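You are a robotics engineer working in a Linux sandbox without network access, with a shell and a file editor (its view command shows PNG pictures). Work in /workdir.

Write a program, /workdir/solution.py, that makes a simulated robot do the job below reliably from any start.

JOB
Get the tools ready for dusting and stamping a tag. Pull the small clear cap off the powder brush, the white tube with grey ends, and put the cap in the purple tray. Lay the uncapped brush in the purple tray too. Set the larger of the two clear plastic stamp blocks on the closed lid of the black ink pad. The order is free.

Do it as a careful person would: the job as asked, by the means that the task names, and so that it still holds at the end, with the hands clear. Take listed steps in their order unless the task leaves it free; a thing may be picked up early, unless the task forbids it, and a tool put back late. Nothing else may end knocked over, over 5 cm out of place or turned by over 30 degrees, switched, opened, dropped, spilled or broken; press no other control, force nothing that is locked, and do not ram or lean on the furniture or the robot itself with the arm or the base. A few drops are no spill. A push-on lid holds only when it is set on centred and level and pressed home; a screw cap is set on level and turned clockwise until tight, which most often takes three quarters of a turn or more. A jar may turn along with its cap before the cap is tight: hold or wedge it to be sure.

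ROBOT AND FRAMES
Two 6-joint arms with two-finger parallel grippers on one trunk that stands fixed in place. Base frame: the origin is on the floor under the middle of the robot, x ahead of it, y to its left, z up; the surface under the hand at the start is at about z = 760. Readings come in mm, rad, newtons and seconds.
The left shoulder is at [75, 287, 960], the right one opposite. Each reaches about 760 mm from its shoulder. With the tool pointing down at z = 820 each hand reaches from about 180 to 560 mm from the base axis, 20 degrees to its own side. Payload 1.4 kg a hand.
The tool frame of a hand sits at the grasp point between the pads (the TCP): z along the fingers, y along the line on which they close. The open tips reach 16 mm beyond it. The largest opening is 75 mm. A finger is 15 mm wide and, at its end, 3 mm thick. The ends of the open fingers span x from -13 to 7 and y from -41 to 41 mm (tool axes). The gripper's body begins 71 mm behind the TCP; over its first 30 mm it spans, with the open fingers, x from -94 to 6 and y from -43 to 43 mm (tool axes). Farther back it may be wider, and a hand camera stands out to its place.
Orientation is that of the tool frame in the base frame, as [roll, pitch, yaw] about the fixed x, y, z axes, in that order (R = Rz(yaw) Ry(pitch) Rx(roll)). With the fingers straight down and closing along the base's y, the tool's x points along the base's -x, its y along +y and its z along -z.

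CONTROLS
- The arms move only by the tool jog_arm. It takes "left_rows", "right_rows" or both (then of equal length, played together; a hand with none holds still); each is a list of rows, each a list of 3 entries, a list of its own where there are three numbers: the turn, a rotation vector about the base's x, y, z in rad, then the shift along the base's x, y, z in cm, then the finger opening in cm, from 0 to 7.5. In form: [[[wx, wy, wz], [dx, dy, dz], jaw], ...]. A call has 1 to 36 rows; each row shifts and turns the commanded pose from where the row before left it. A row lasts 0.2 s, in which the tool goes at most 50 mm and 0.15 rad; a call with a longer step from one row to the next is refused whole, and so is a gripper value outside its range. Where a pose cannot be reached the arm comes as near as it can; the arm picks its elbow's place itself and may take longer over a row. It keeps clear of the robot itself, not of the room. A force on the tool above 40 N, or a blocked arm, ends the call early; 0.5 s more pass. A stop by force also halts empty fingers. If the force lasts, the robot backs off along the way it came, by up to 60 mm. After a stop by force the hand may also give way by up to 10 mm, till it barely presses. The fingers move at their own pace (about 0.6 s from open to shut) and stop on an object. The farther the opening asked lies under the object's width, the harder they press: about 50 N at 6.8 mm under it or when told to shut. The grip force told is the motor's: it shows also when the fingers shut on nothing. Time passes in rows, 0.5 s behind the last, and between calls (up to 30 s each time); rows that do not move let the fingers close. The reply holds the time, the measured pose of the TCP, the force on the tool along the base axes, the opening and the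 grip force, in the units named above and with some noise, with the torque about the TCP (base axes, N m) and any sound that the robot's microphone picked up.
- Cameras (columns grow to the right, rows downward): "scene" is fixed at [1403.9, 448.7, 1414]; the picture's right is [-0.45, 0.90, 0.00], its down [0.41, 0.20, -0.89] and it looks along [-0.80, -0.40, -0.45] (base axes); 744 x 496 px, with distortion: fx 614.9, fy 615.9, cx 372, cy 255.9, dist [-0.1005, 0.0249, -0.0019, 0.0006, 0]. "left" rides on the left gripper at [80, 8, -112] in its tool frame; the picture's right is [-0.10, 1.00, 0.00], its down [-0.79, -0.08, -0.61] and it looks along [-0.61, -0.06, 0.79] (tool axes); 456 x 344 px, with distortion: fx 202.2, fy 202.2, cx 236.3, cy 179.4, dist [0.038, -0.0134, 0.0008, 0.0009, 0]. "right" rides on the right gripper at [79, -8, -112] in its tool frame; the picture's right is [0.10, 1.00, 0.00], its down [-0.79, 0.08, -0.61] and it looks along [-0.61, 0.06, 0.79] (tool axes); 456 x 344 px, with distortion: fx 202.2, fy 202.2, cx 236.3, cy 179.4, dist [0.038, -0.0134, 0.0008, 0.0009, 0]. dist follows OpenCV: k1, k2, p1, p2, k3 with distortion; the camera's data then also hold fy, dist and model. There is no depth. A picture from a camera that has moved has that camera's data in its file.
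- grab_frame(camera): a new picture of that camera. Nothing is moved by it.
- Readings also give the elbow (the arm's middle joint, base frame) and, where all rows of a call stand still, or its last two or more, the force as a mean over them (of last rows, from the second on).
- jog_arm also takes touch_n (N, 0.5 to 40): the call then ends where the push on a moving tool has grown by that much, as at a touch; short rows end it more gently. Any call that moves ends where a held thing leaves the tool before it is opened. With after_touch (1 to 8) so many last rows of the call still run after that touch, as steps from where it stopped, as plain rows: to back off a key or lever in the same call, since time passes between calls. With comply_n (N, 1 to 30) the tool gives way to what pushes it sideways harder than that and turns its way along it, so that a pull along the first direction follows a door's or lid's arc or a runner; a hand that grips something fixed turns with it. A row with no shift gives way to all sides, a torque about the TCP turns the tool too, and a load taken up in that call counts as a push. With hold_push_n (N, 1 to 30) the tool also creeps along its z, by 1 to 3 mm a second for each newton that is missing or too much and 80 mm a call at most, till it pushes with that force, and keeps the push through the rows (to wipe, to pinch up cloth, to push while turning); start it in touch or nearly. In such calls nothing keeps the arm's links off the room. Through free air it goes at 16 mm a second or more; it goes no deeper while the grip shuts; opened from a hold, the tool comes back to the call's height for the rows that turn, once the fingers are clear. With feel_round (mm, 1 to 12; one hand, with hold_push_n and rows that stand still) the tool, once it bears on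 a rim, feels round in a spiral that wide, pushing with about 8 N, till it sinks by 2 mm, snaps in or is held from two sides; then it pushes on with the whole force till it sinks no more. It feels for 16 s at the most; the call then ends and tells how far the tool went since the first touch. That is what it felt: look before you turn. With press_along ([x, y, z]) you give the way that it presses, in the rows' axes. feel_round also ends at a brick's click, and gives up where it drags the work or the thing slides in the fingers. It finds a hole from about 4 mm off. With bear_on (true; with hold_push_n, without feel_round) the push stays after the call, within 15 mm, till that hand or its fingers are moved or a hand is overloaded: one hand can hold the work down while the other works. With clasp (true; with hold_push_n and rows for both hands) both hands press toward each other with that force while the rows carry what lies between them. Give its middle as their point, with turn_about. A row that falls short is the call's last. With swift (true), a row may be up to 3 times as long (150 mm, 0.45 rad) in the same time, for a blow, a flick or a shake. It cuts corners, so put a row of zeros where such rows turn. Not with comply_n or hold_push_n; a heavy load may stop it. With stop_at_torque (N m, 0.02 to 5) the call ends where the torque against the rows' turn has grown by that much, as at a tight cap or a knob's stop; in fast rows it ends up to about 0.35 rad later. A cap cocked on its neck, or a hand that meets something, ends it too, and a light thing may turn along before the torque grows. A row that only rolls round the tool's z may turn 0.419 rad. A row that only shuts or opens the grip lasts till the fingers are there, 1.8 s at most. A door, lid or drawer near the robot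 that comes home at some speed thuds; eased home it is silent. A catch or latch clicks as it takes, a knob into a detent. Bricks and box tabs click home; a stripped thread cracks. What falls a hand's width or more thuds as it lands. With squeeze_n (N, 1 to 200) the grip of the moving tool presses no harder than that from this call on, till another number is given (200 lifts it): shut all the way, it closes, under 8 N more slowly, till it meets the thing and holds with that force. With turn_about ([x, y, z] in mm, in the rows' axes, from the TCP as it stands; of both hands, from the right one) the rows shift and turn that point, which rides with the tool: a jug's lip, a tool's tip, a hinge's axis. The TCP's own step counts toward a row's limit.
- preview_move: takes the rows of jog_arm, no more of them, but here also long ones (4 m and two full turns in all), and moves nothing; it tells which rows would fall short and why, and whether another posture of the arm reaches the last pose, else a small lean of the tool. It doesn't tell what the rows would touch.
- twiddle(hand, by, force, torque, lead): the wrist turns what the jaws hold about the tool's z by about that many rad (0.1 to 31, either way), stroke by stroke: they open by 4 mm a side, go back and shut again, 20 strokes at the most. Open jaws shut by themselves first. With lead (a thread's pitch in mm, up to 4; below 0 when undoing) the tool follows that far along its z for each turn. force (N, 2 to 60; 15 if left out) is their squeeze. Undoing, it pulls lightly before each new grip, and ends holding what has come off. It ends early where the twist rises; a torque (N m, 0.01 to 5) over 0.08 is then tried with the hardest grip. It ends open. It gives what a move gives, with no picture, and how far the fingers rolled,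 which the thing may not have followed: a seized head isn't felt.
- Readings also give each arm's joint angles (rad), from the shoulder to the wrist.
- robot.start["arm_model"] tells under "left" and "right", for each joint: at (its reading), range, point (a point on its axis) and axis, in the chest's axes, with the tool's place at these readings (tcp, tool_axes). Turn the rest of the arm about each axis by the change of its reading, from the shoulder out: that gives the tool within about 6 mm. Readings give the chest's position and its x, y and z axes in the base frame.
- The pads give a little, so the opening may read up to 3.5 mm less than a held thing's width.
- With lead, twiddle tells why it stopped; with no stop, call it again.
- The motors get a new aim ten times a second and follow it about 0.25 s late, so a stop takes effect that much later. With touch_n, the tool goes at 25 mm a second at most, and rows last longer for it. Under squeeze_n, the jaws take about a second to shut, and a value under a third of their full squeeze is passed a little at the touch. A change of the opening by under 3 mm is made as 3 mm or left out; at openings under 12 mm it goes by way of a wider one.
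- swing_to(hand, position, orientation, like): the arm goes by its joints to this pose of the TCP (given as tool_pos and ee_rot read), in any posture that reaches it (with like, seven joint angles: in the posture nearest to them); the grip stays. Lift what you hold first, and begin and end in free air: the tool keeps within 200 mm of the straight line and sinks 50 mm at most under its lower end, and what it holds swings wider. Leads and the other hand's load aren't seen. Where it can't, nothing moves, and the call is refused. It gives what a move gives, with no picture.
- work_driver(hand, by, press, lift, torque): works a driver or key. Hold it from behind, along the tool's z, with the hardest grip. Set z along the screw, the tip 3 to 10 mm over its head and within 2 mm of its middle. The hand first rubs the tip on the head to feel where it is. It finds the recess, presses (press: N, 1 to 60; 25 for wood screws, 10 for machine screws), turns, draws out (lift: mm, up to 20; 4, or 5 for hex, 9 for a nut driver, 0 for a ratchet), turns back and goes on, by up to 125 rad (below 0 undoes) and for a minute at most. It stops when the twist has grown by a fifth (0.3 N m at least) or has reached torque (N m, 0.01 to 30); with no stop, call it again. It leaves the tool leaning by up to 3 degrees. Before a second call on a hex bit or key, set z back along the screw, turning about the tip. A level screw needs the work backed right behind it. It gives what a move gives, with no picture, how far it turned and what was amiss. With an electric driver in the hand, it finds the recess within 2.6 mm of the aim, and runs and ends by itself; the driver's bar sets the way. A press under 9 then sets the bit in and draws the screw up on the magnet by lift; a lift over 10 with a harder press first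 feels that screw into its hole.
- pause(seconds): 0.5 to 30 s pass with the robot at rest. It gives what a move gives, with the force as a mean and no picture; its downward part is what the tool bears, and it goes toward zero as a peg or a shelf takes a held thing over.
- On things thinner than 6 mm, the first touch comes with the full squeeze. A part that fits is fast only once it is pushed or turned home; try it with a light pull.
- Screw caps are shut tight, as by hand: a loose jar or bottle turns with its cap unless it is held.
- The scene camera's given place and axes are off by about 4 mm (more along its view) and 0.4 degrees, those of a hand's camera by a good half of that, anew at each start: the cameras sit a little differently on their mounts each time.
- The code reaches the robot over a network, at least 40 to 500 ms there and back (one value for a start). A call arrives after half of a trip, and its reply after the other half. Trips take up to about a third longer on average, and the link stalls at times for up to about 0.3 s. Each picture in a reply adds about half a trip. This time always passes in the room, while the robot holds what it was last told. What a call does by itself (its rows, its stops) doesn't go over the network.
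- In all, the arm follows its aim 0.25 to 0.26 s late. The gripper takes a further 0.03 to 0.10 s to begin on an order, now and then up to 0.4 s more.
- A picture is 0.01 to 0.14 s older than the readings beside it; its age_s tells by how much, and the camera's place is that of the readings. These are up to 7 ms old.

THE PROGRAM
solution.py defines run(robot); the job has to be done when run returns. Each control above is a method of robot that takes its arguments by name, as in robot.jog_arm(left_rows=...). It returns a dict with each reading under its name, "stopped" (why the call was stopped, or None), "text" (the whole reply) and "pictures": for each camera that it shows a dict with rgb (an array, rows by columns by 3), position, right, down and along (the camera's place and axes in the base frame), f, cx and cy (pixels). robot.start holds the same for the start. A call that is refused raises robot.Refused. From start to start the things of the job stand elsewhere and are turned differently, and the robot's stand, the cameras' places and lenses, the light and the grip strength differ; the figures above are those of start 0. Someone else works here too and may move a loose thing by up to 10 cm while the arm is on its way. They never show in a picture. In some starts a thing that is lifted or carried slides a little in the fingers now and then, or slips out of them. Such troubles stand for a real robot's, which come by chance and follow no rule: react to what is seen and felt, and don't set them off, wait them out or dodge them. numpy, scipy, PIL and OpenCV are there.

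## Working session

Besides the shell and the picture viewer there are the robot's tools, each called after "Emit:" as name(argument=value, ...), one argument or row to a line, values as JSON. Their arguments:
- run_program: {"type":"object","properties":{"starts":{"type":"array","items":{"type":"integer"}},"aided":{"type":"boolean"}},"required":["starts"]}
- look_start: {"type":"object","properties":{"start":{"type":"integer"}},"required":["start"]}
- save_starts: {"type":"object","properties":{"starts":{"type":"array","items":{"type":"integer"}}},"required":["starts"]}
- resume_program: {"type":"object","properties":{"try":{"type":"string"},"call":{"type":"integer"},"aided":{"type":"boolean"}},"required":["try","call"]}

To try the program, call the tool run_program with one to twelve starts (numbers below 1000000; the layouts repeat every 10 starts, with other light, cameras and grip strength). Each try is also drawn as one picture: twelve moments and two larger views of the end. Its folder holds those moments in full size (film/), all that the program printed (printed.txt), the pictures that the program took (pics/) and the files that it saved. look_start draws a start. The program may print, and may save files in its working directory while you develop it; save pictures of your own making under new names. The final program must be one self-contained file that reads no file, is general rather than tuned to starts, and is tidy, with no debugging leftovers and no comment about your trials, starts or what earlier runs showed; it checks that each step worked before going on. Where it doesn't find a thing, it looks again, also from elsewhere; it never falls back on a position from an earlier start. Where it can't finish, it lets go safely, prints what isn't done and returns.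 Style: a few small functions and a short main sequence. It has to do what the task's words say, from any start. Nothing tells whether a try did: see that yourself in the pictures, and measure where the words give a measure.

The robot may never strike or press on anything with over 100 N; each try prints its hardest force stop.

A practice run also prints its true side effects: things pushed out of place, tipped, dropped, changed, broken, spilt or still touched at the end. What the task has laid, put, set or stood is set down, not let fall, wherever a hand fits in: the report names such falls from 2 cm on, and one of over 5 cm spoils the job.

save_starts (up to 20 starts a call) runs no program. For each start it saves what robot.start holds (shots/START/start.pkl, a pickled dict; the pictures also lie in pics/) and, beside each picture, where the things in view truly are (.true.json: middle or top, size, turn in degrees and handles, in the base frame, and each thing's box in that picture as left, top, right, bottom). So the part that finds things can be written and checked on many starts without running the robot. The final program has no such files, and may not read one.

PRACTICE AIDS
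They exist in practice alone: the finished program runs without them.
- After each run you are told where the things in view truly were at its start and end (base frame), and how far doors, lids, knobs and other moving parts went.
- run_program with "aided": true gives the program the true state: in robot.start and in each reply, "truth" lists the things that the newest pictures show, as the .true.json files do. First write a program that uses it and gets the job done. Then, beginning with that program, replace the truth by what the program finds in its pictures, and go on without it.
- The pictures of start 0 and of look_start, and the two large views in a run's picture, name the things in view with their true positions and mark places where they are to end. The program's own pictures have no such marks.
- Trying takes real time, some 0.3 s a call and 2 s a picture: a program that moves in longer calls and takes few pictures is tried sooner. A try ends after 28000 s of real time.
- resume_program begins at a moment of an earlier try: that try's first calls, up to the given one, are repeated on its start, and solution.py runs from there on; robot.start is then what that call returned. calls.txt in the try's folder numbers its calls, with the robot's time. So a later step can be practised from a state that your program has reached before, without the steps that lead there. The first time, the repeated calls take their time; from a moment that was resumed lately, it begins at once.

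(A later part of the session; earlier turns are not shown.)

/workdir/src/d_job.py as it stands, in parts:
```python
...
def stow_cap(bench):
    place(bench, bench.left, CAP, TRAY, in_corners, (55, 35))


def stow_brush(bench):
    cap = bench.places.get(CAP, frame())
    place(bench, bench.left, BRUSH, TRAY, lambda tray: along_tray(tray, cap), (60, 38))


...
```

Emit:
run_program(
  starts=[48,49,51,52,55,57],
  aided=true,
)

```text
start 48: the program ran to its end; ended at 513 s after 307 calls; force stops 0; side effects: none; picture: runs/026_start48/film.png
truly, at the start (base frame, mm): anti-static powder brush middle [507.0, -102.0, 776.0], turned -143.0 degrees; powder tray top [517.0, 173.0, 763.0], turned 125.0 degrees; large clear stamp middle [254.0, -90.0, 766.0], turned -107.0 degrees; ink pad lid middle [325.0, -155.0, 772.0], turned -135.0 degrees; watermark ink pad middle [325.0, -155.0, 767.0], turned -135.0 degrees; powder tray middle [517.0, 173.0, 770.0], turned 125.0 degrees; brush cap middle [529.0, -151.0, 774.0], turned -143.0 degrees; heat tool switch middle [566.0, -321.0, 792.0], turned to -0.0 degrees (shut 0.0, open -22.0); heat tool middle [575.0, -362.0, 792.0], turned -35.0 degrees; cross-lock tweezers middle [542.0, -458.0, 770.0], turned -51.0 degrees; tweezer arm middle [525.0, -450.0, 768.0], turned to -0.0 degrees (shut 0.0, open 4.0)
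truly, at the end (base frame, mm): anti-static powder brush middle [515.0, 177.0, 779.0], turned 31.0 degrees; powder tray top [503.0, 168.0, 763.0], turned 128.0 degrees; large clear stamp middle [324.0, -153.0, 784.0], turned -108.0 degrees; ink pad lid middle [325.0, -155.0, 772.0], turned -135.0 degrees; gel pen middle [197.0, -585.0, 764.0], turned -137.0 degrees; watermark ink pad middle [325.0, -155.0, 767.0], turned -135.0 degrees; heat tool cord middle [434.0, -581.0, 768.0]; tweezer arm middle [525.0, -450.0, 768.0], turned to -0.0 degrees (shut 0.0, open 4.0); cross-lock tweezers middle [542.0, -458.0, 770.0], turned -51.0 degrees; heat tool middle [575.0, -362.0, 792.0], turned -35.0 degrees; heat tool switch middle [566.0, -321.0, 792.0], turned to -0.0 degrees (shut 0.0, open -22.0); gel pen middle [261.0, -669.0, 764.0], turned -128.0 degrees; powder tray middle [503.0, 168.0, 770.0], turned 128.0 degrees; card strip middle [71.0, -636.0, 760.0], turned -132.0 degrees; card strip middle [117.0, -682.0, 760.0], turned -137.0 degrees; brush cap middle [515.0, 116.0, 774.0], turned 172.0 degrees
truly, parts that move: heat tool switch turns from 0 (shut) to -22 (open) degrees: -0 at the start, -0 to -0 on the way, -0 at the end; tweezer arm turns from 0 (shut) to 4 (open) degrees: -0 at the start, -0 to -0 on the way, -0 at the end; wire stand turns from 0 (shut) to 62 (open) degrees: -0 at the start, -0 to -0 on the way, -0 at the end; right powder box latch turns from 0 (shut) to 100 (open) degrees: -0 at the start, -0 to -0 on the way, -0 at the end; left powder box latch turns from 0 (shut) to 100 (open) degrees: -0 at the start, -0 to -0 on the way, -0 at the end
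Setback while trying to set the large stamp on the ink pad: injected slip
Setback while trying to pull the cap off the brush: injected slip
Setback while trying to put the cap in the tray: injected slip
Setback while trying to put the cap in the tray: the cap has moved
Setback while trying to put the cap in the tray: the left hand missed the cap
Setback while trying to put the cap in the tray: the cap has moved
Setback while trying to lay the brush in the tray: injected slip

start 49: the program ran to its end; ended at 335 s after 235 calls; force stops 0; side effects: none; picture: runs/026_start49/film.png
truly, at the start (base frame, mm): anti-static powder brush middle [472.0, -137.0, 776.0], turned -143.0 degrees; powder tray top [626.0, 128.0, 763.0], turned -145.0 degrees; large clear stamp middle [386.0, 28.0, 766.0], turned 72.0 degrees; ink pad lid middle [290.0, -191.0, 772.0], turned -135.0 degrees; gel pen middle [162.0, -621.0, 764.0], turned -137.0 degrees; heat tool cord middle [399.0, -616.0, 768.0]; gel pen middle [226.0, -704.0, 764.0], turned -128.0 degrees; tweezer arm middle [489.0, -485.0, 768.0], turned to -0.0 degrees (shut 0.0, open 4.0); cross-lock tweezers middle [507.0, -493.0, 770.0], turned -51.0 degrees; heat tool middle [539.0, -397.0, 792.0], turned -35.0 degrees; heat tool switch middle [531.0, -357.0, 792.0], turned to -0.0 degrees (shut 0.0, open -22.0); card strip middle [35.0, -672.0, 760.0], turned -132.0 degrees; watermark ink pad middle [290.0, -191.0, 767.0], turned -135.0 degrees; powder tray middle [626.0, 128.0, 770.0], turned -145.0 degrees; card strip middle [81.0, -718.0, 760.0], turned -137.0 degrees; wire stand middle [593.0, -435.0, 773.0], turned to -0.0 degrees (shut 0.0, open 62.0)
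truly, at the end (base frame, mm): anti-static powder brush middle [640.0, 106.0, 779.0], turned -84.0 degrees; powder tray top [628.0, 132.0, 763.0], turned -145.0 degrees; large clear stamp middle [281.0, -189.0, 784.0], turned 104.0 degrees; ink pad lid middle [292.0, -187.0, 772.0], turned -134.0 degrees; watermark ink pad middle [292.0, -187.0, 767.0], turned -134.0 degrees; tweezer arm middle [489.0, -485.0, 768.0], turned to -0.0 degrees (shut 0.0, open 4.0); cross-lock tweezers middle [507.0, -493.0, 770.0], turned -51.0 degrees; heat tool middle [539.0, -397.0, 792.0], turned -35.0 degrees; heat tool switch middle [531.0, -357.0, 792.0], turned to -0.0 degrees (shut 0.0, open -22.0); gel pen middle [162.0, -621.0, 764.0], turned -137.0 degrees; heat tool cord middle [399.0, -616.0, 768.0]; gel pen middle [226.0, -704.0, 764.0], turned -128.0 degrees; wire stand middle [593.0, -435.0, 773.0], turned to -0.0 degrees (shut 0.0, open 62.0); card strip middle [35.0, -672.0, 760.0], turned -132.0 degrees; card strip middle [81.0, -718.0, 760.0], turned -137.0 degrees; gift tag middle [594.0, -622.0, 763.0], turned -129.0 degrees
truly, parts that move: tweezer arm turns from 0 (shut) to 4 (open) degrees: -0 at the start, -0 to -0 on the way, -0 at the end; heat tool switch turns from 0 (shut) to -22 (open) degrees: -0 at the start, -0 to -0 on the way, -0 at the end; wire stand turns from 0 (shut) to 62 (open) degrees: -0 at the start, -0 to -0 on the way, -0 at the end; punch lever turns from 0 (shut) to 18 (open) degrees: -0 at the start, -0 to -0 on the way, -0 at the end; left powder box latch turns from 0 (shut) to 100 (open) degrees: -0 at the start, -0 to -0 on the way, -0 at the end; right powder box latch turns from 0 (shut) to 100 (open) degrees: -0 at the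 start, -0 to -0 on the way, -0 at the end
Setback while trying to put the cap in the tray: injected slip
Setback while trying to lay the brush in the tray: injected slip

start 51: the program ran to its end; ended at 304 s after 197 calls; force stops 0; side effects: anti-static powder brush was let fall 5 cm into its place; picture: runs/026_start51/film.png
truly, at the start (base frame, mm): anti-static powder brush middle [542.0, -137.0, 776.0], turned -143.0 degrees; powder tray top [682.0, 103.0, 763.0], turned 21.0 degrees; large clear stamp middle [257.0, -128.0, 766.0], turned -96.0 degrees; ink pad lid middle [361.0, -191.0, 772.0], turned -135.0 degrees; watermark ink pad middle [361.0, -191.0, 767.0], turned -135.0 degrees; brush cap middle [565.0, -187.0, 774.0], turned -143.0 degrees; heat tool switch middle [602.0, -357.0, 792.0], turned to -0.0 degrees (shut 0.0, open -22.0); heat tool middle [610.0, -397.0, 792.0], turned -35.0 degrees; tweezer arm middle [560.0, -485.0, 768.0], turned to -0.0 degrees (shut 0.0, open 4.0); cross-lock tweezers middle [577.0, -493.0, 770.0], turned -51.0 degrees; wire stand middle [663.0, -435.0, 773.0], turned to -0.0 degrees (shut 0.0, open 62.0)
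truly, at the end (base frame, mm): anti-static powder brush middle [693.0, 75.0, 779.0], turned -85.0 degrees; powder tray top [683.0, 102.0, 763.0], turned 21.0 degrees; large clear stamp middle [358.0, -194.0, 784.0], turned -97.0 degrees; ink pad lid middle [361.0, -191.0, 772.0], turned -135.0 degrees; watermark ink pad middle [361.0, -191.0, 767.0], turned -135.0 degrees; gel pen middle [233.0, -621.0, 764.0], turned -137.0 degrees; heat tool cord middle [470.0, -616.0, 768.0]; tweezer arm middle [560.0, -485.0, 768.0], turned to -0.0 degrees (shut 0.0, open 4.0); cross-lock tweezers middle [577.0, -493.0, 770.0], turned -51.0 degrees; heat tool middle [610.0, -397.0, 792.0], turned -35.0 degrees; heat tool switch middle [602.0, -357.0, 792.0], turned to -0.0 degrees (shut 0.0, open -22.0); gel pen middle [296.0, -705.0, 764.0], turned -128.0 degrees; wire stand middle [663.0, -435.0, 773.0], turned to -0.0 degrees (shut 0.0, open 62.0)
truly, parts that move: heat tool switch turns from 0 (shut) to -22 (open) degrees: -0 at the start, -0 to -0 on the way, -0 at the end; tweezer arm turns from 0 (shut) to 4 (open) degrees: -0 at the start, -0 to -0 on the way, -0 at the end; wire stand turns from 0 (shut) to 62 (open) degrees: -0 at the start, -0 to -0 on the way, -0 at the end; right powder box latch turns from 0 (shut) to 100 (open) degrees: -0 at the start, -0 to -0 on the way, -0 at the end; left powder box latch turns from 0 (shut) to 100 (open) degrees: -0 at the start, -0 to -0 on the way, -0 at the end
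Setback while trying to pull the cap off the brush: injected slip
Setback while trying to put the cap in the tray: injected slip
Setback while trying to lay the brush in the tray: injected slip

start 52: the program ran to its end; ended at 331 s after 218 calls; force stops 0; side effects: none; picture: runs/026_start52/film.png
truly, at the start (base frame, mm): anti-static powder brush middle [542.0, -137.0, 776.0], turned -143.0 degrees; powder tray top [636.0, 232.0, 763.0], turned 42.0 degrees; large clear stamp middle [397.0, -76.0, 766.0], turned 100.0 degrees; ink pad lid middle [361.0, -191.0, 772.0], turned -135.0 degrees; watermark ink pad middle [361.0, -191.0, 767.0], turned -135.0 degrees; brush cap middle [565.0, -187.0, 774.0], turned -143.0 degrees; heat tool switch middle [602.0, -357.0, 792.0], turned to -0.0 degrees (shut 0.0, open -22.0); powder tray middle [636.0, 232.0, 770.0], turned 42.0 degrees; heat tool middle [610.0, -397.0, 792.0], turned -35.0 degrees
truly, at the end (base frame, mm): anti-static powder brush middle [656.0, 219.0, 779.0], turned -33.0 degrees; powder tray top [636.0, 235.0, 763.0], turned 42.0 degrees; large clear stamp middle [361.0, -193.0, 784.0], turned 112.0 degrees; ink pad lid middle [360.0, -191.0, 772.0], turned -135.0 degrees; watermark ink pad middle [360.0, -191.0, 767.0], turned -135.0 degrees; gel pen middle [233.0, -621.0, 764.0], turned -137.0 degrees; tweezer arm middle [560.0, -485.0, 768.0], turned to -0.0 degrees (shut 0.0, open 4.0); heat tool cord middle [470.0, -616.0, 768.0]; cross-lock tweezers middle [577.0, -493.0, 770.0], turned -51.0 degrees; heat tool middle [610.0, -397.0, 792.0], turned -35.0 degrees; heat tool switch middle [602.0, -357.0, 792.0], turned to -0.0 degrees (shut 0.0, open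 -22.0); gel pen middle [296.0, -704.0, 764.0], turned -128.0 degrees; card strip middle [106.0, -672.0, 760.0], turned -132.0 degrees; brush cap middle [584.0, 217.0, 774.0], turned 52.0 degrees; card strip middle [152.0, -718.0, 760.0], turned -137.0 degrees; powder tray middle [636.0, 235.0, 770.0], turned 42.0 degrees
truly, parts that move: heat tool switch turns from 0 (shut) to -22 (open) degrees: -0 at the start, -0 to -0 on the way, -0 at the end; tweezer arm turns from 0 (shut) to 4 (open) degrees: -0 at the start, -0 to -0 on the way, -0 at the end; wire stand turns from 0 (shut) to 62 (open) degrees: -0 at the start, -0 to -0 on the way, -0 at the end; right powder box latch turns from 0 (shut) to 100 (open) degrees: -0 at the start, -0 to -0 on the way, -0 at the end; left powder box latch turns from 0 (shut) to 100 (open) degrees: -0 at the start, -0 to -0 on the way, -0 at the end
Setback while trying to set the large stamp on the ink pad: injected slip
Setback while trying to pull the cap off the brush: injected slip
Setback while trying to put the cap in the tray: injected slip

start 55: the program ran to its end; ended at 320 s after 189 calls; force stops 0; side effects: none; picture: runs/026_start55/film.png
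truly, at the start (base frame, mm): anti-static powder brush middle [472.0, -66.0, 776.0], turned -143.0 degrees; powder tray top [540.0, 130.0, 763.0], turned 162.0 degrees; large clear stamp middle [267.0, 26.0, 766.0], turned -31.0 degrees; ink pad lid middle [290.0, -120.0, 772.0], turned -135.0 degrees; gel pen middle [162.0, -550.0, 764.0], turned -137.0 degrees; heat tool cord middle [399.0, -545.0, 768.0]; gel pen middle [226.0, -634.0, 764.0], turned -128.0 degrees; tweezer arm middle [489.0, -414.0, 768.0], turned to -0.0 degrees (shut 0.0, open 4.0); cross-lock tweezers middle [507.0, -422.0, 770.0], turned -51.0 degrees; powder tray middle [540.0, 130.0, 770.0], turned 162.0 degrees; watermark ink pad middle [290.0, -120.0, 767.0], turned -135.0 degrees; card strip middle [81.0, -647.0, 760.0], turned -137.0 degrees; heat tool middle [539.0, -326.0, 792.0], turned -35.0 degrees; card strip middle [35.0, -601.0, 760.0], turned -132.0 degrees; punch lever middle [247.0, -785.0, 818.0], turned to -0.0 degrees (shut 0.0, open 18.0); heat tool switch middle [531.0, -286.0, 792.0], turned to -0.0 degrees (shut 0.0, open -22.0)
truly, at the end (base frame, mm): anti-static powder brush middle [538.0, 140.0, 779.0], turned 134.0 degrees; powder tray top [538.0, 130.0, 763.0], turned 162.0 degrees; large clear stamp middle [288.0, -124.0, 784.0], turned -19.0 degrees; ink pad lid middle [290.0, -120.0, 772.0], turned -135.0 degrees; gel pen middle [162.0, -550.0, 764.0], turned -137.0 degrees; heat tool cord middle [399.0, -545.0, 768.0]; tweezer arm middle [489.0, -414.0, 768.0], turned to -0.0 degrees (shut 0.0, open 4.0); cross-lock tweezers middle [507.0, -422.0, 770.0], turned -51.0 degrees; heat tool middle [539.0, -326.0, 792.0], turned -35.0 degrees; watermark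 ink pad middle [290.0, -120.0, 767.0], turned -135.0 degrees; heat tool switch middle [531.0, -286.0, 792.0], turned to -0.0 degrees (shut 0.0, open -22.0); gel pen middle [226.0, -634.0, 764.0], turned -128.0 degrees; wire stand middle [593.0, -364.0, 773.0], turned to -0.0 degrees (shut 0.0, open 62.0); brush cap middle [478.0, 126.0, 778.0], turned -88.0 degrees; card strip middle [35.0, -601.0, 760.0], turned -132.0 degrees; card strip middle [81.0, -647.0, 760.0], turned -137.0 degrees
truly, parts that move: tweezer arm turns from 0 (shut) to 4 (open) degrees: -0 at the start, -0 to -0 on the way, -0 at the end; punch lever turns from 0 (shut) to 18 (open) degrees: -0 at the start, -0 to -0 on the way, -0 at the end; heat tool switch turns from 0 (shut) to -22 (open) degrees: -0 at the start, -0 to -0 on the way, -0 at the end; wire stand turns from 0 (shut) to 62 (open) degrees: -0 at the start, -0 to -0 on the way, -0 at the end; right powder box latch turns from 0 (shut) to 100 (open) degrees: -0 at the start, -0 to -0 on the way, -0 at the end; left powder box latch turns from 0 (shut) to 100 (open) degrees: -0 at the start, -0 to -0 on the way, -0 at the end
Setback while trying to set the large stamp on the ink pad: injected slip

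start 57: the program ran to its end; ended at 247 s after 155 calls; force stops 0; side effects: none; picture: runs/026_start57/film.png
truly, at the start (base frame, mm): anti-static powder brush middle [507.0, -173.0, 776.0], turned -143.0 degrees; powder tray top [655.0, 92.0, 763.0], turned -116.0 degrees; large clear stamp middle [237.0, -139.0, 766.0], turned 121.0 degrees; ink pad lid middle [325.0, -226.0, 772.0], turned -135.0 degrees; watermark ink pad middle [325.0, -226.0, 767.0], turned -135.0 degrees; brush cap middle [529.0, -222.0, 774.0], turned -143.0 degrees; heat tool switch middle [566.0, -392.0, 792.0], turned to -0.0 degrees (shut 0.0, open -22.0); heat tool middle [575.0, -432.0, 792.0], turned -35.0 degrees; powder tray middle [655.0, 92.0, 770.0], turned -116.0 degrees; cross-lock tweezers middle [542.0, -528.0, 770.0], turned -51.0 degrees; tweezer arm middle [525.0, -520.0, 768.0], turned to -0.0 degrees (shut 0.0, open 4.0); wire stand middle [628.0, -470.0, 773.0], turned to -0.0 degrees (shut 0.0, open 62.0)
truly, at the end (base frame, mm): anti-static powder brush middle [654.0, 90.0, 779.0], turned -39.0 degrees; powder tray top [656.0, 92.0, 763.0], turned -116.0 degrees; large clear stamp middle [327.0, -231.0, 784.0], turned 120.0 degrees; ink pad lid middle [325.0, -226.0, 772.0], turned -135.0 degrees; watermark ink pad middle [325.0, -226.0, 767.0], turned -135.0 degrees; heat tool switch middle [566.0, -392.0, 792.0], turned to -0.0 degrees (shut 0.0, open -22.0); heat tool middle [575.0, -432.0, 792.0], turned -35.0 degrees; gel pen middle [197.0, -656.0, 764.0], turned -137.0 degrees; heat tool cord middle [434.0, -651.0, 768.0]; gel pen middle [261.0, -740.0, 764.0], turned -128.0 degrees; wire stand middle [628.0, -470.0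, 773.0], turned to -0.0 degrees (shut 0.0, open 62.0); card strip middle [71.0, -707.0, 760.0], turned -132.0 degrees; card strip middle [117.0, -753.0, 760.0], turned -137.0 degrees
truly, parts that move: heat tool switch turns from 0 (shut) to -22 (open) degrees: -0 at the start, -0 to -0 on the way, -0 at the end; tweezer arm turns from 0 (shut) to 4 (open) degrees: -0 at the start, -0 to -0 on the way, -0 at the end; wire stand turns from 0 (shut) to 62 (open) degrees: -0 at the start, -0 to -0 on the way, -0 at the end; right powder box latch turns from 0 (shut) to 100 (open) degrees: -0 at the start, -0 to -0 on the way, -0 at the end; left powder box latch turns from 0 (shut) to 100 (open) degrees: -0 at the start, -0 to -0 on the way, -0 at the end
Setback while trying to put the cap in the tray: injected slip
```

```bash
cd /workdir && python tmp/sumr.py 026 | grep -v "None 0.00 *$" | cut -c1-170 | head -90
```

```text
== 026_start48 [306 t508 p60
   [26 t57 p4] INJECT ('large stamp', 'right') [ 304. -134.  824.] set_stamp/approach/travel
   [36 t72 p7] LIES large stamp False [[-12.0, 24.0, -2.0]]
   [88 t138 p17] INJECT ('brush', 'right') [452. -82. 853.] uncap/offer_brush/travel
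   [136 t224 p28] INJECT ('cap', 'left') [423.  95. 918.] stow_cap/approach/travel
   [144 t245 p30] LIES cap False [[-85.0, 73.0, -3.0]]
   [151 t261 p33] search left cap [497.  75. 771.] 0.43 [-15.7  34.1  -0.1]
   [151 t261 p33] SETBACK the cap has moved stow_cap/fetch/pick/approach
   [175 t299 p36] SETBACK the left hand missed the cap stow_cap/fetch/pick/_grip2/grip
   [185 t317 p38] search left cap [508.  46. 735.] 0.40 [  1.2  -8.  -35.8]
   [188 t321 p39] SETBACK the cap has moved stow_cap/fetch/pick/approach
   [197 t339 p41] search left cap [513.  34. 771.] 0.43 [-2.5 -2.1 -0. ]
   [268 t448 p51] INJECT ('brush', 'left') [405.  17. 829.] stow_brush/approach/travel
   grips 59.6 60.4 30.0 29.6 19.6 4.4 19.6 29.8 29.6 | touch 1.1 7.5 6.9 6.2 2.5 1.5 | lies  [[2, 1, -2]]  [[-52, 28, -3]]  [[60, -15, 2], [-50, -14, 2]]
== 026_start49 [234 t327 p39
   [85 t125 p15] INJECT ('cap', 'left') [458.  28. 894.] stow_cap/approach/travel
   [188 t268 p30] INJECT ('brush', 'left') [423. -42. 822.] stow_brush/approach/travel
   grips 59.3 31.2 19.4 19.0 28.9 29.3 | touch 1.6 2.5 10.3 -2.3 -1. | lies  [[-6, 6, -2]]  [[-38, 18, -3]]  [[57, -34, 2], [-52, -23, 2]]
== 026_start51 [196 t299 p36
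   [58 t73 p10] INJECT ('brush', 'right') [ 537. -133.  838.] uncap/offer_brush/move
   [107 t156 p21] INJECT ('cap', 'left') [576.  77. 864.] stow_cap/approach/travel
   [188 t280 p33] INJECT ('brush', 'left') [659.  78. 846.] stow_brush/approach/travel
   grips 59.6 30.8 30.1 19.5 19.0 30.4 | touch -0.4 11. 10.3 -2.9 | lies  [[-3, -1, -2]]  [[-28, 9, -3]]  [[-58, -33, 2], [52, -28, 2]]
== 026_start52 [217 t324 p41
   [25 t44 p4] INJECT ('large stamp', 'right') [ 365. -165.  826.] set_stamp/approach/travel
   [33 t56 p6] LIES large stamp False [[8.0, 63.0, -2.0]]
   [82 t125 p16] INJECT ('brush', 'right') [425. -54. 845.] uncap/offer_brush/travel
   [128 t195 p26] INJECT ('cap', 'left') [502.  90. 891.] stow_cap/approach/travel
   [196 t297 p37] search left brush [441. -26. 767.] 0.44 [3.4 2.1 0.2]
   grips 61.0 59.6 31.0 31.0 20.2 19.2 30.1 | touch 5.9 -1.2 7.3 -2.7 5.9 | lies  [[-1, -3, -2]]  [[-50, 23, -3]]  [[-61, -32, 2], [49, -20, 2]]
== 026_start55 [188 t314 p33
   [22 t46 p3] INJECT ('large stamp', 'right') [286. -95. 826.] set_stamp/approach/travel
   [32 t63 p6] LIES large stamp False [[17.0, 33.0, -2.0]]
   grips 61.0 59.6 30.5 19.7 30.2 | touch -0.5 1. -1.5 -1.5 | lies  [[-3, -0, -2]]  [[57, 26, -3]]  [[-58, -8, 2], [52, -10, 2]]
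== 026_start57 [154 t240 p27
   [90 t143 p16] INJECT ('cap', 'left') [587.  67. 840.] stow_cap/approach/travel
   grips 59.3 30.5 19.9 30.0 | touch 2.4 -3.2 6.9 | lies  [[0, -5, -2]]  [[-55, -43, -3]]  [[56, -7, 2], [-54, 5, 2]]
```

```bash
cd /workdir && sed -i 's/in_corners, (55, 35))/in_corners, (46, 32))/; s/along_tray(tray, cap), (60, 38))/along_tray(tray, cap), (46, 32))/' src/d_job.py && grep -n "(46, 32)" src/d_job.py && ./build.sh
```

```text
406:    place(bench, bench.left, CAP, TRAY, in_corners, (46, 32))
411:    place(bench, bench.left, BRUSH, TRAY, lambda tray: along_tray(tray, cap), (46, 32))
```

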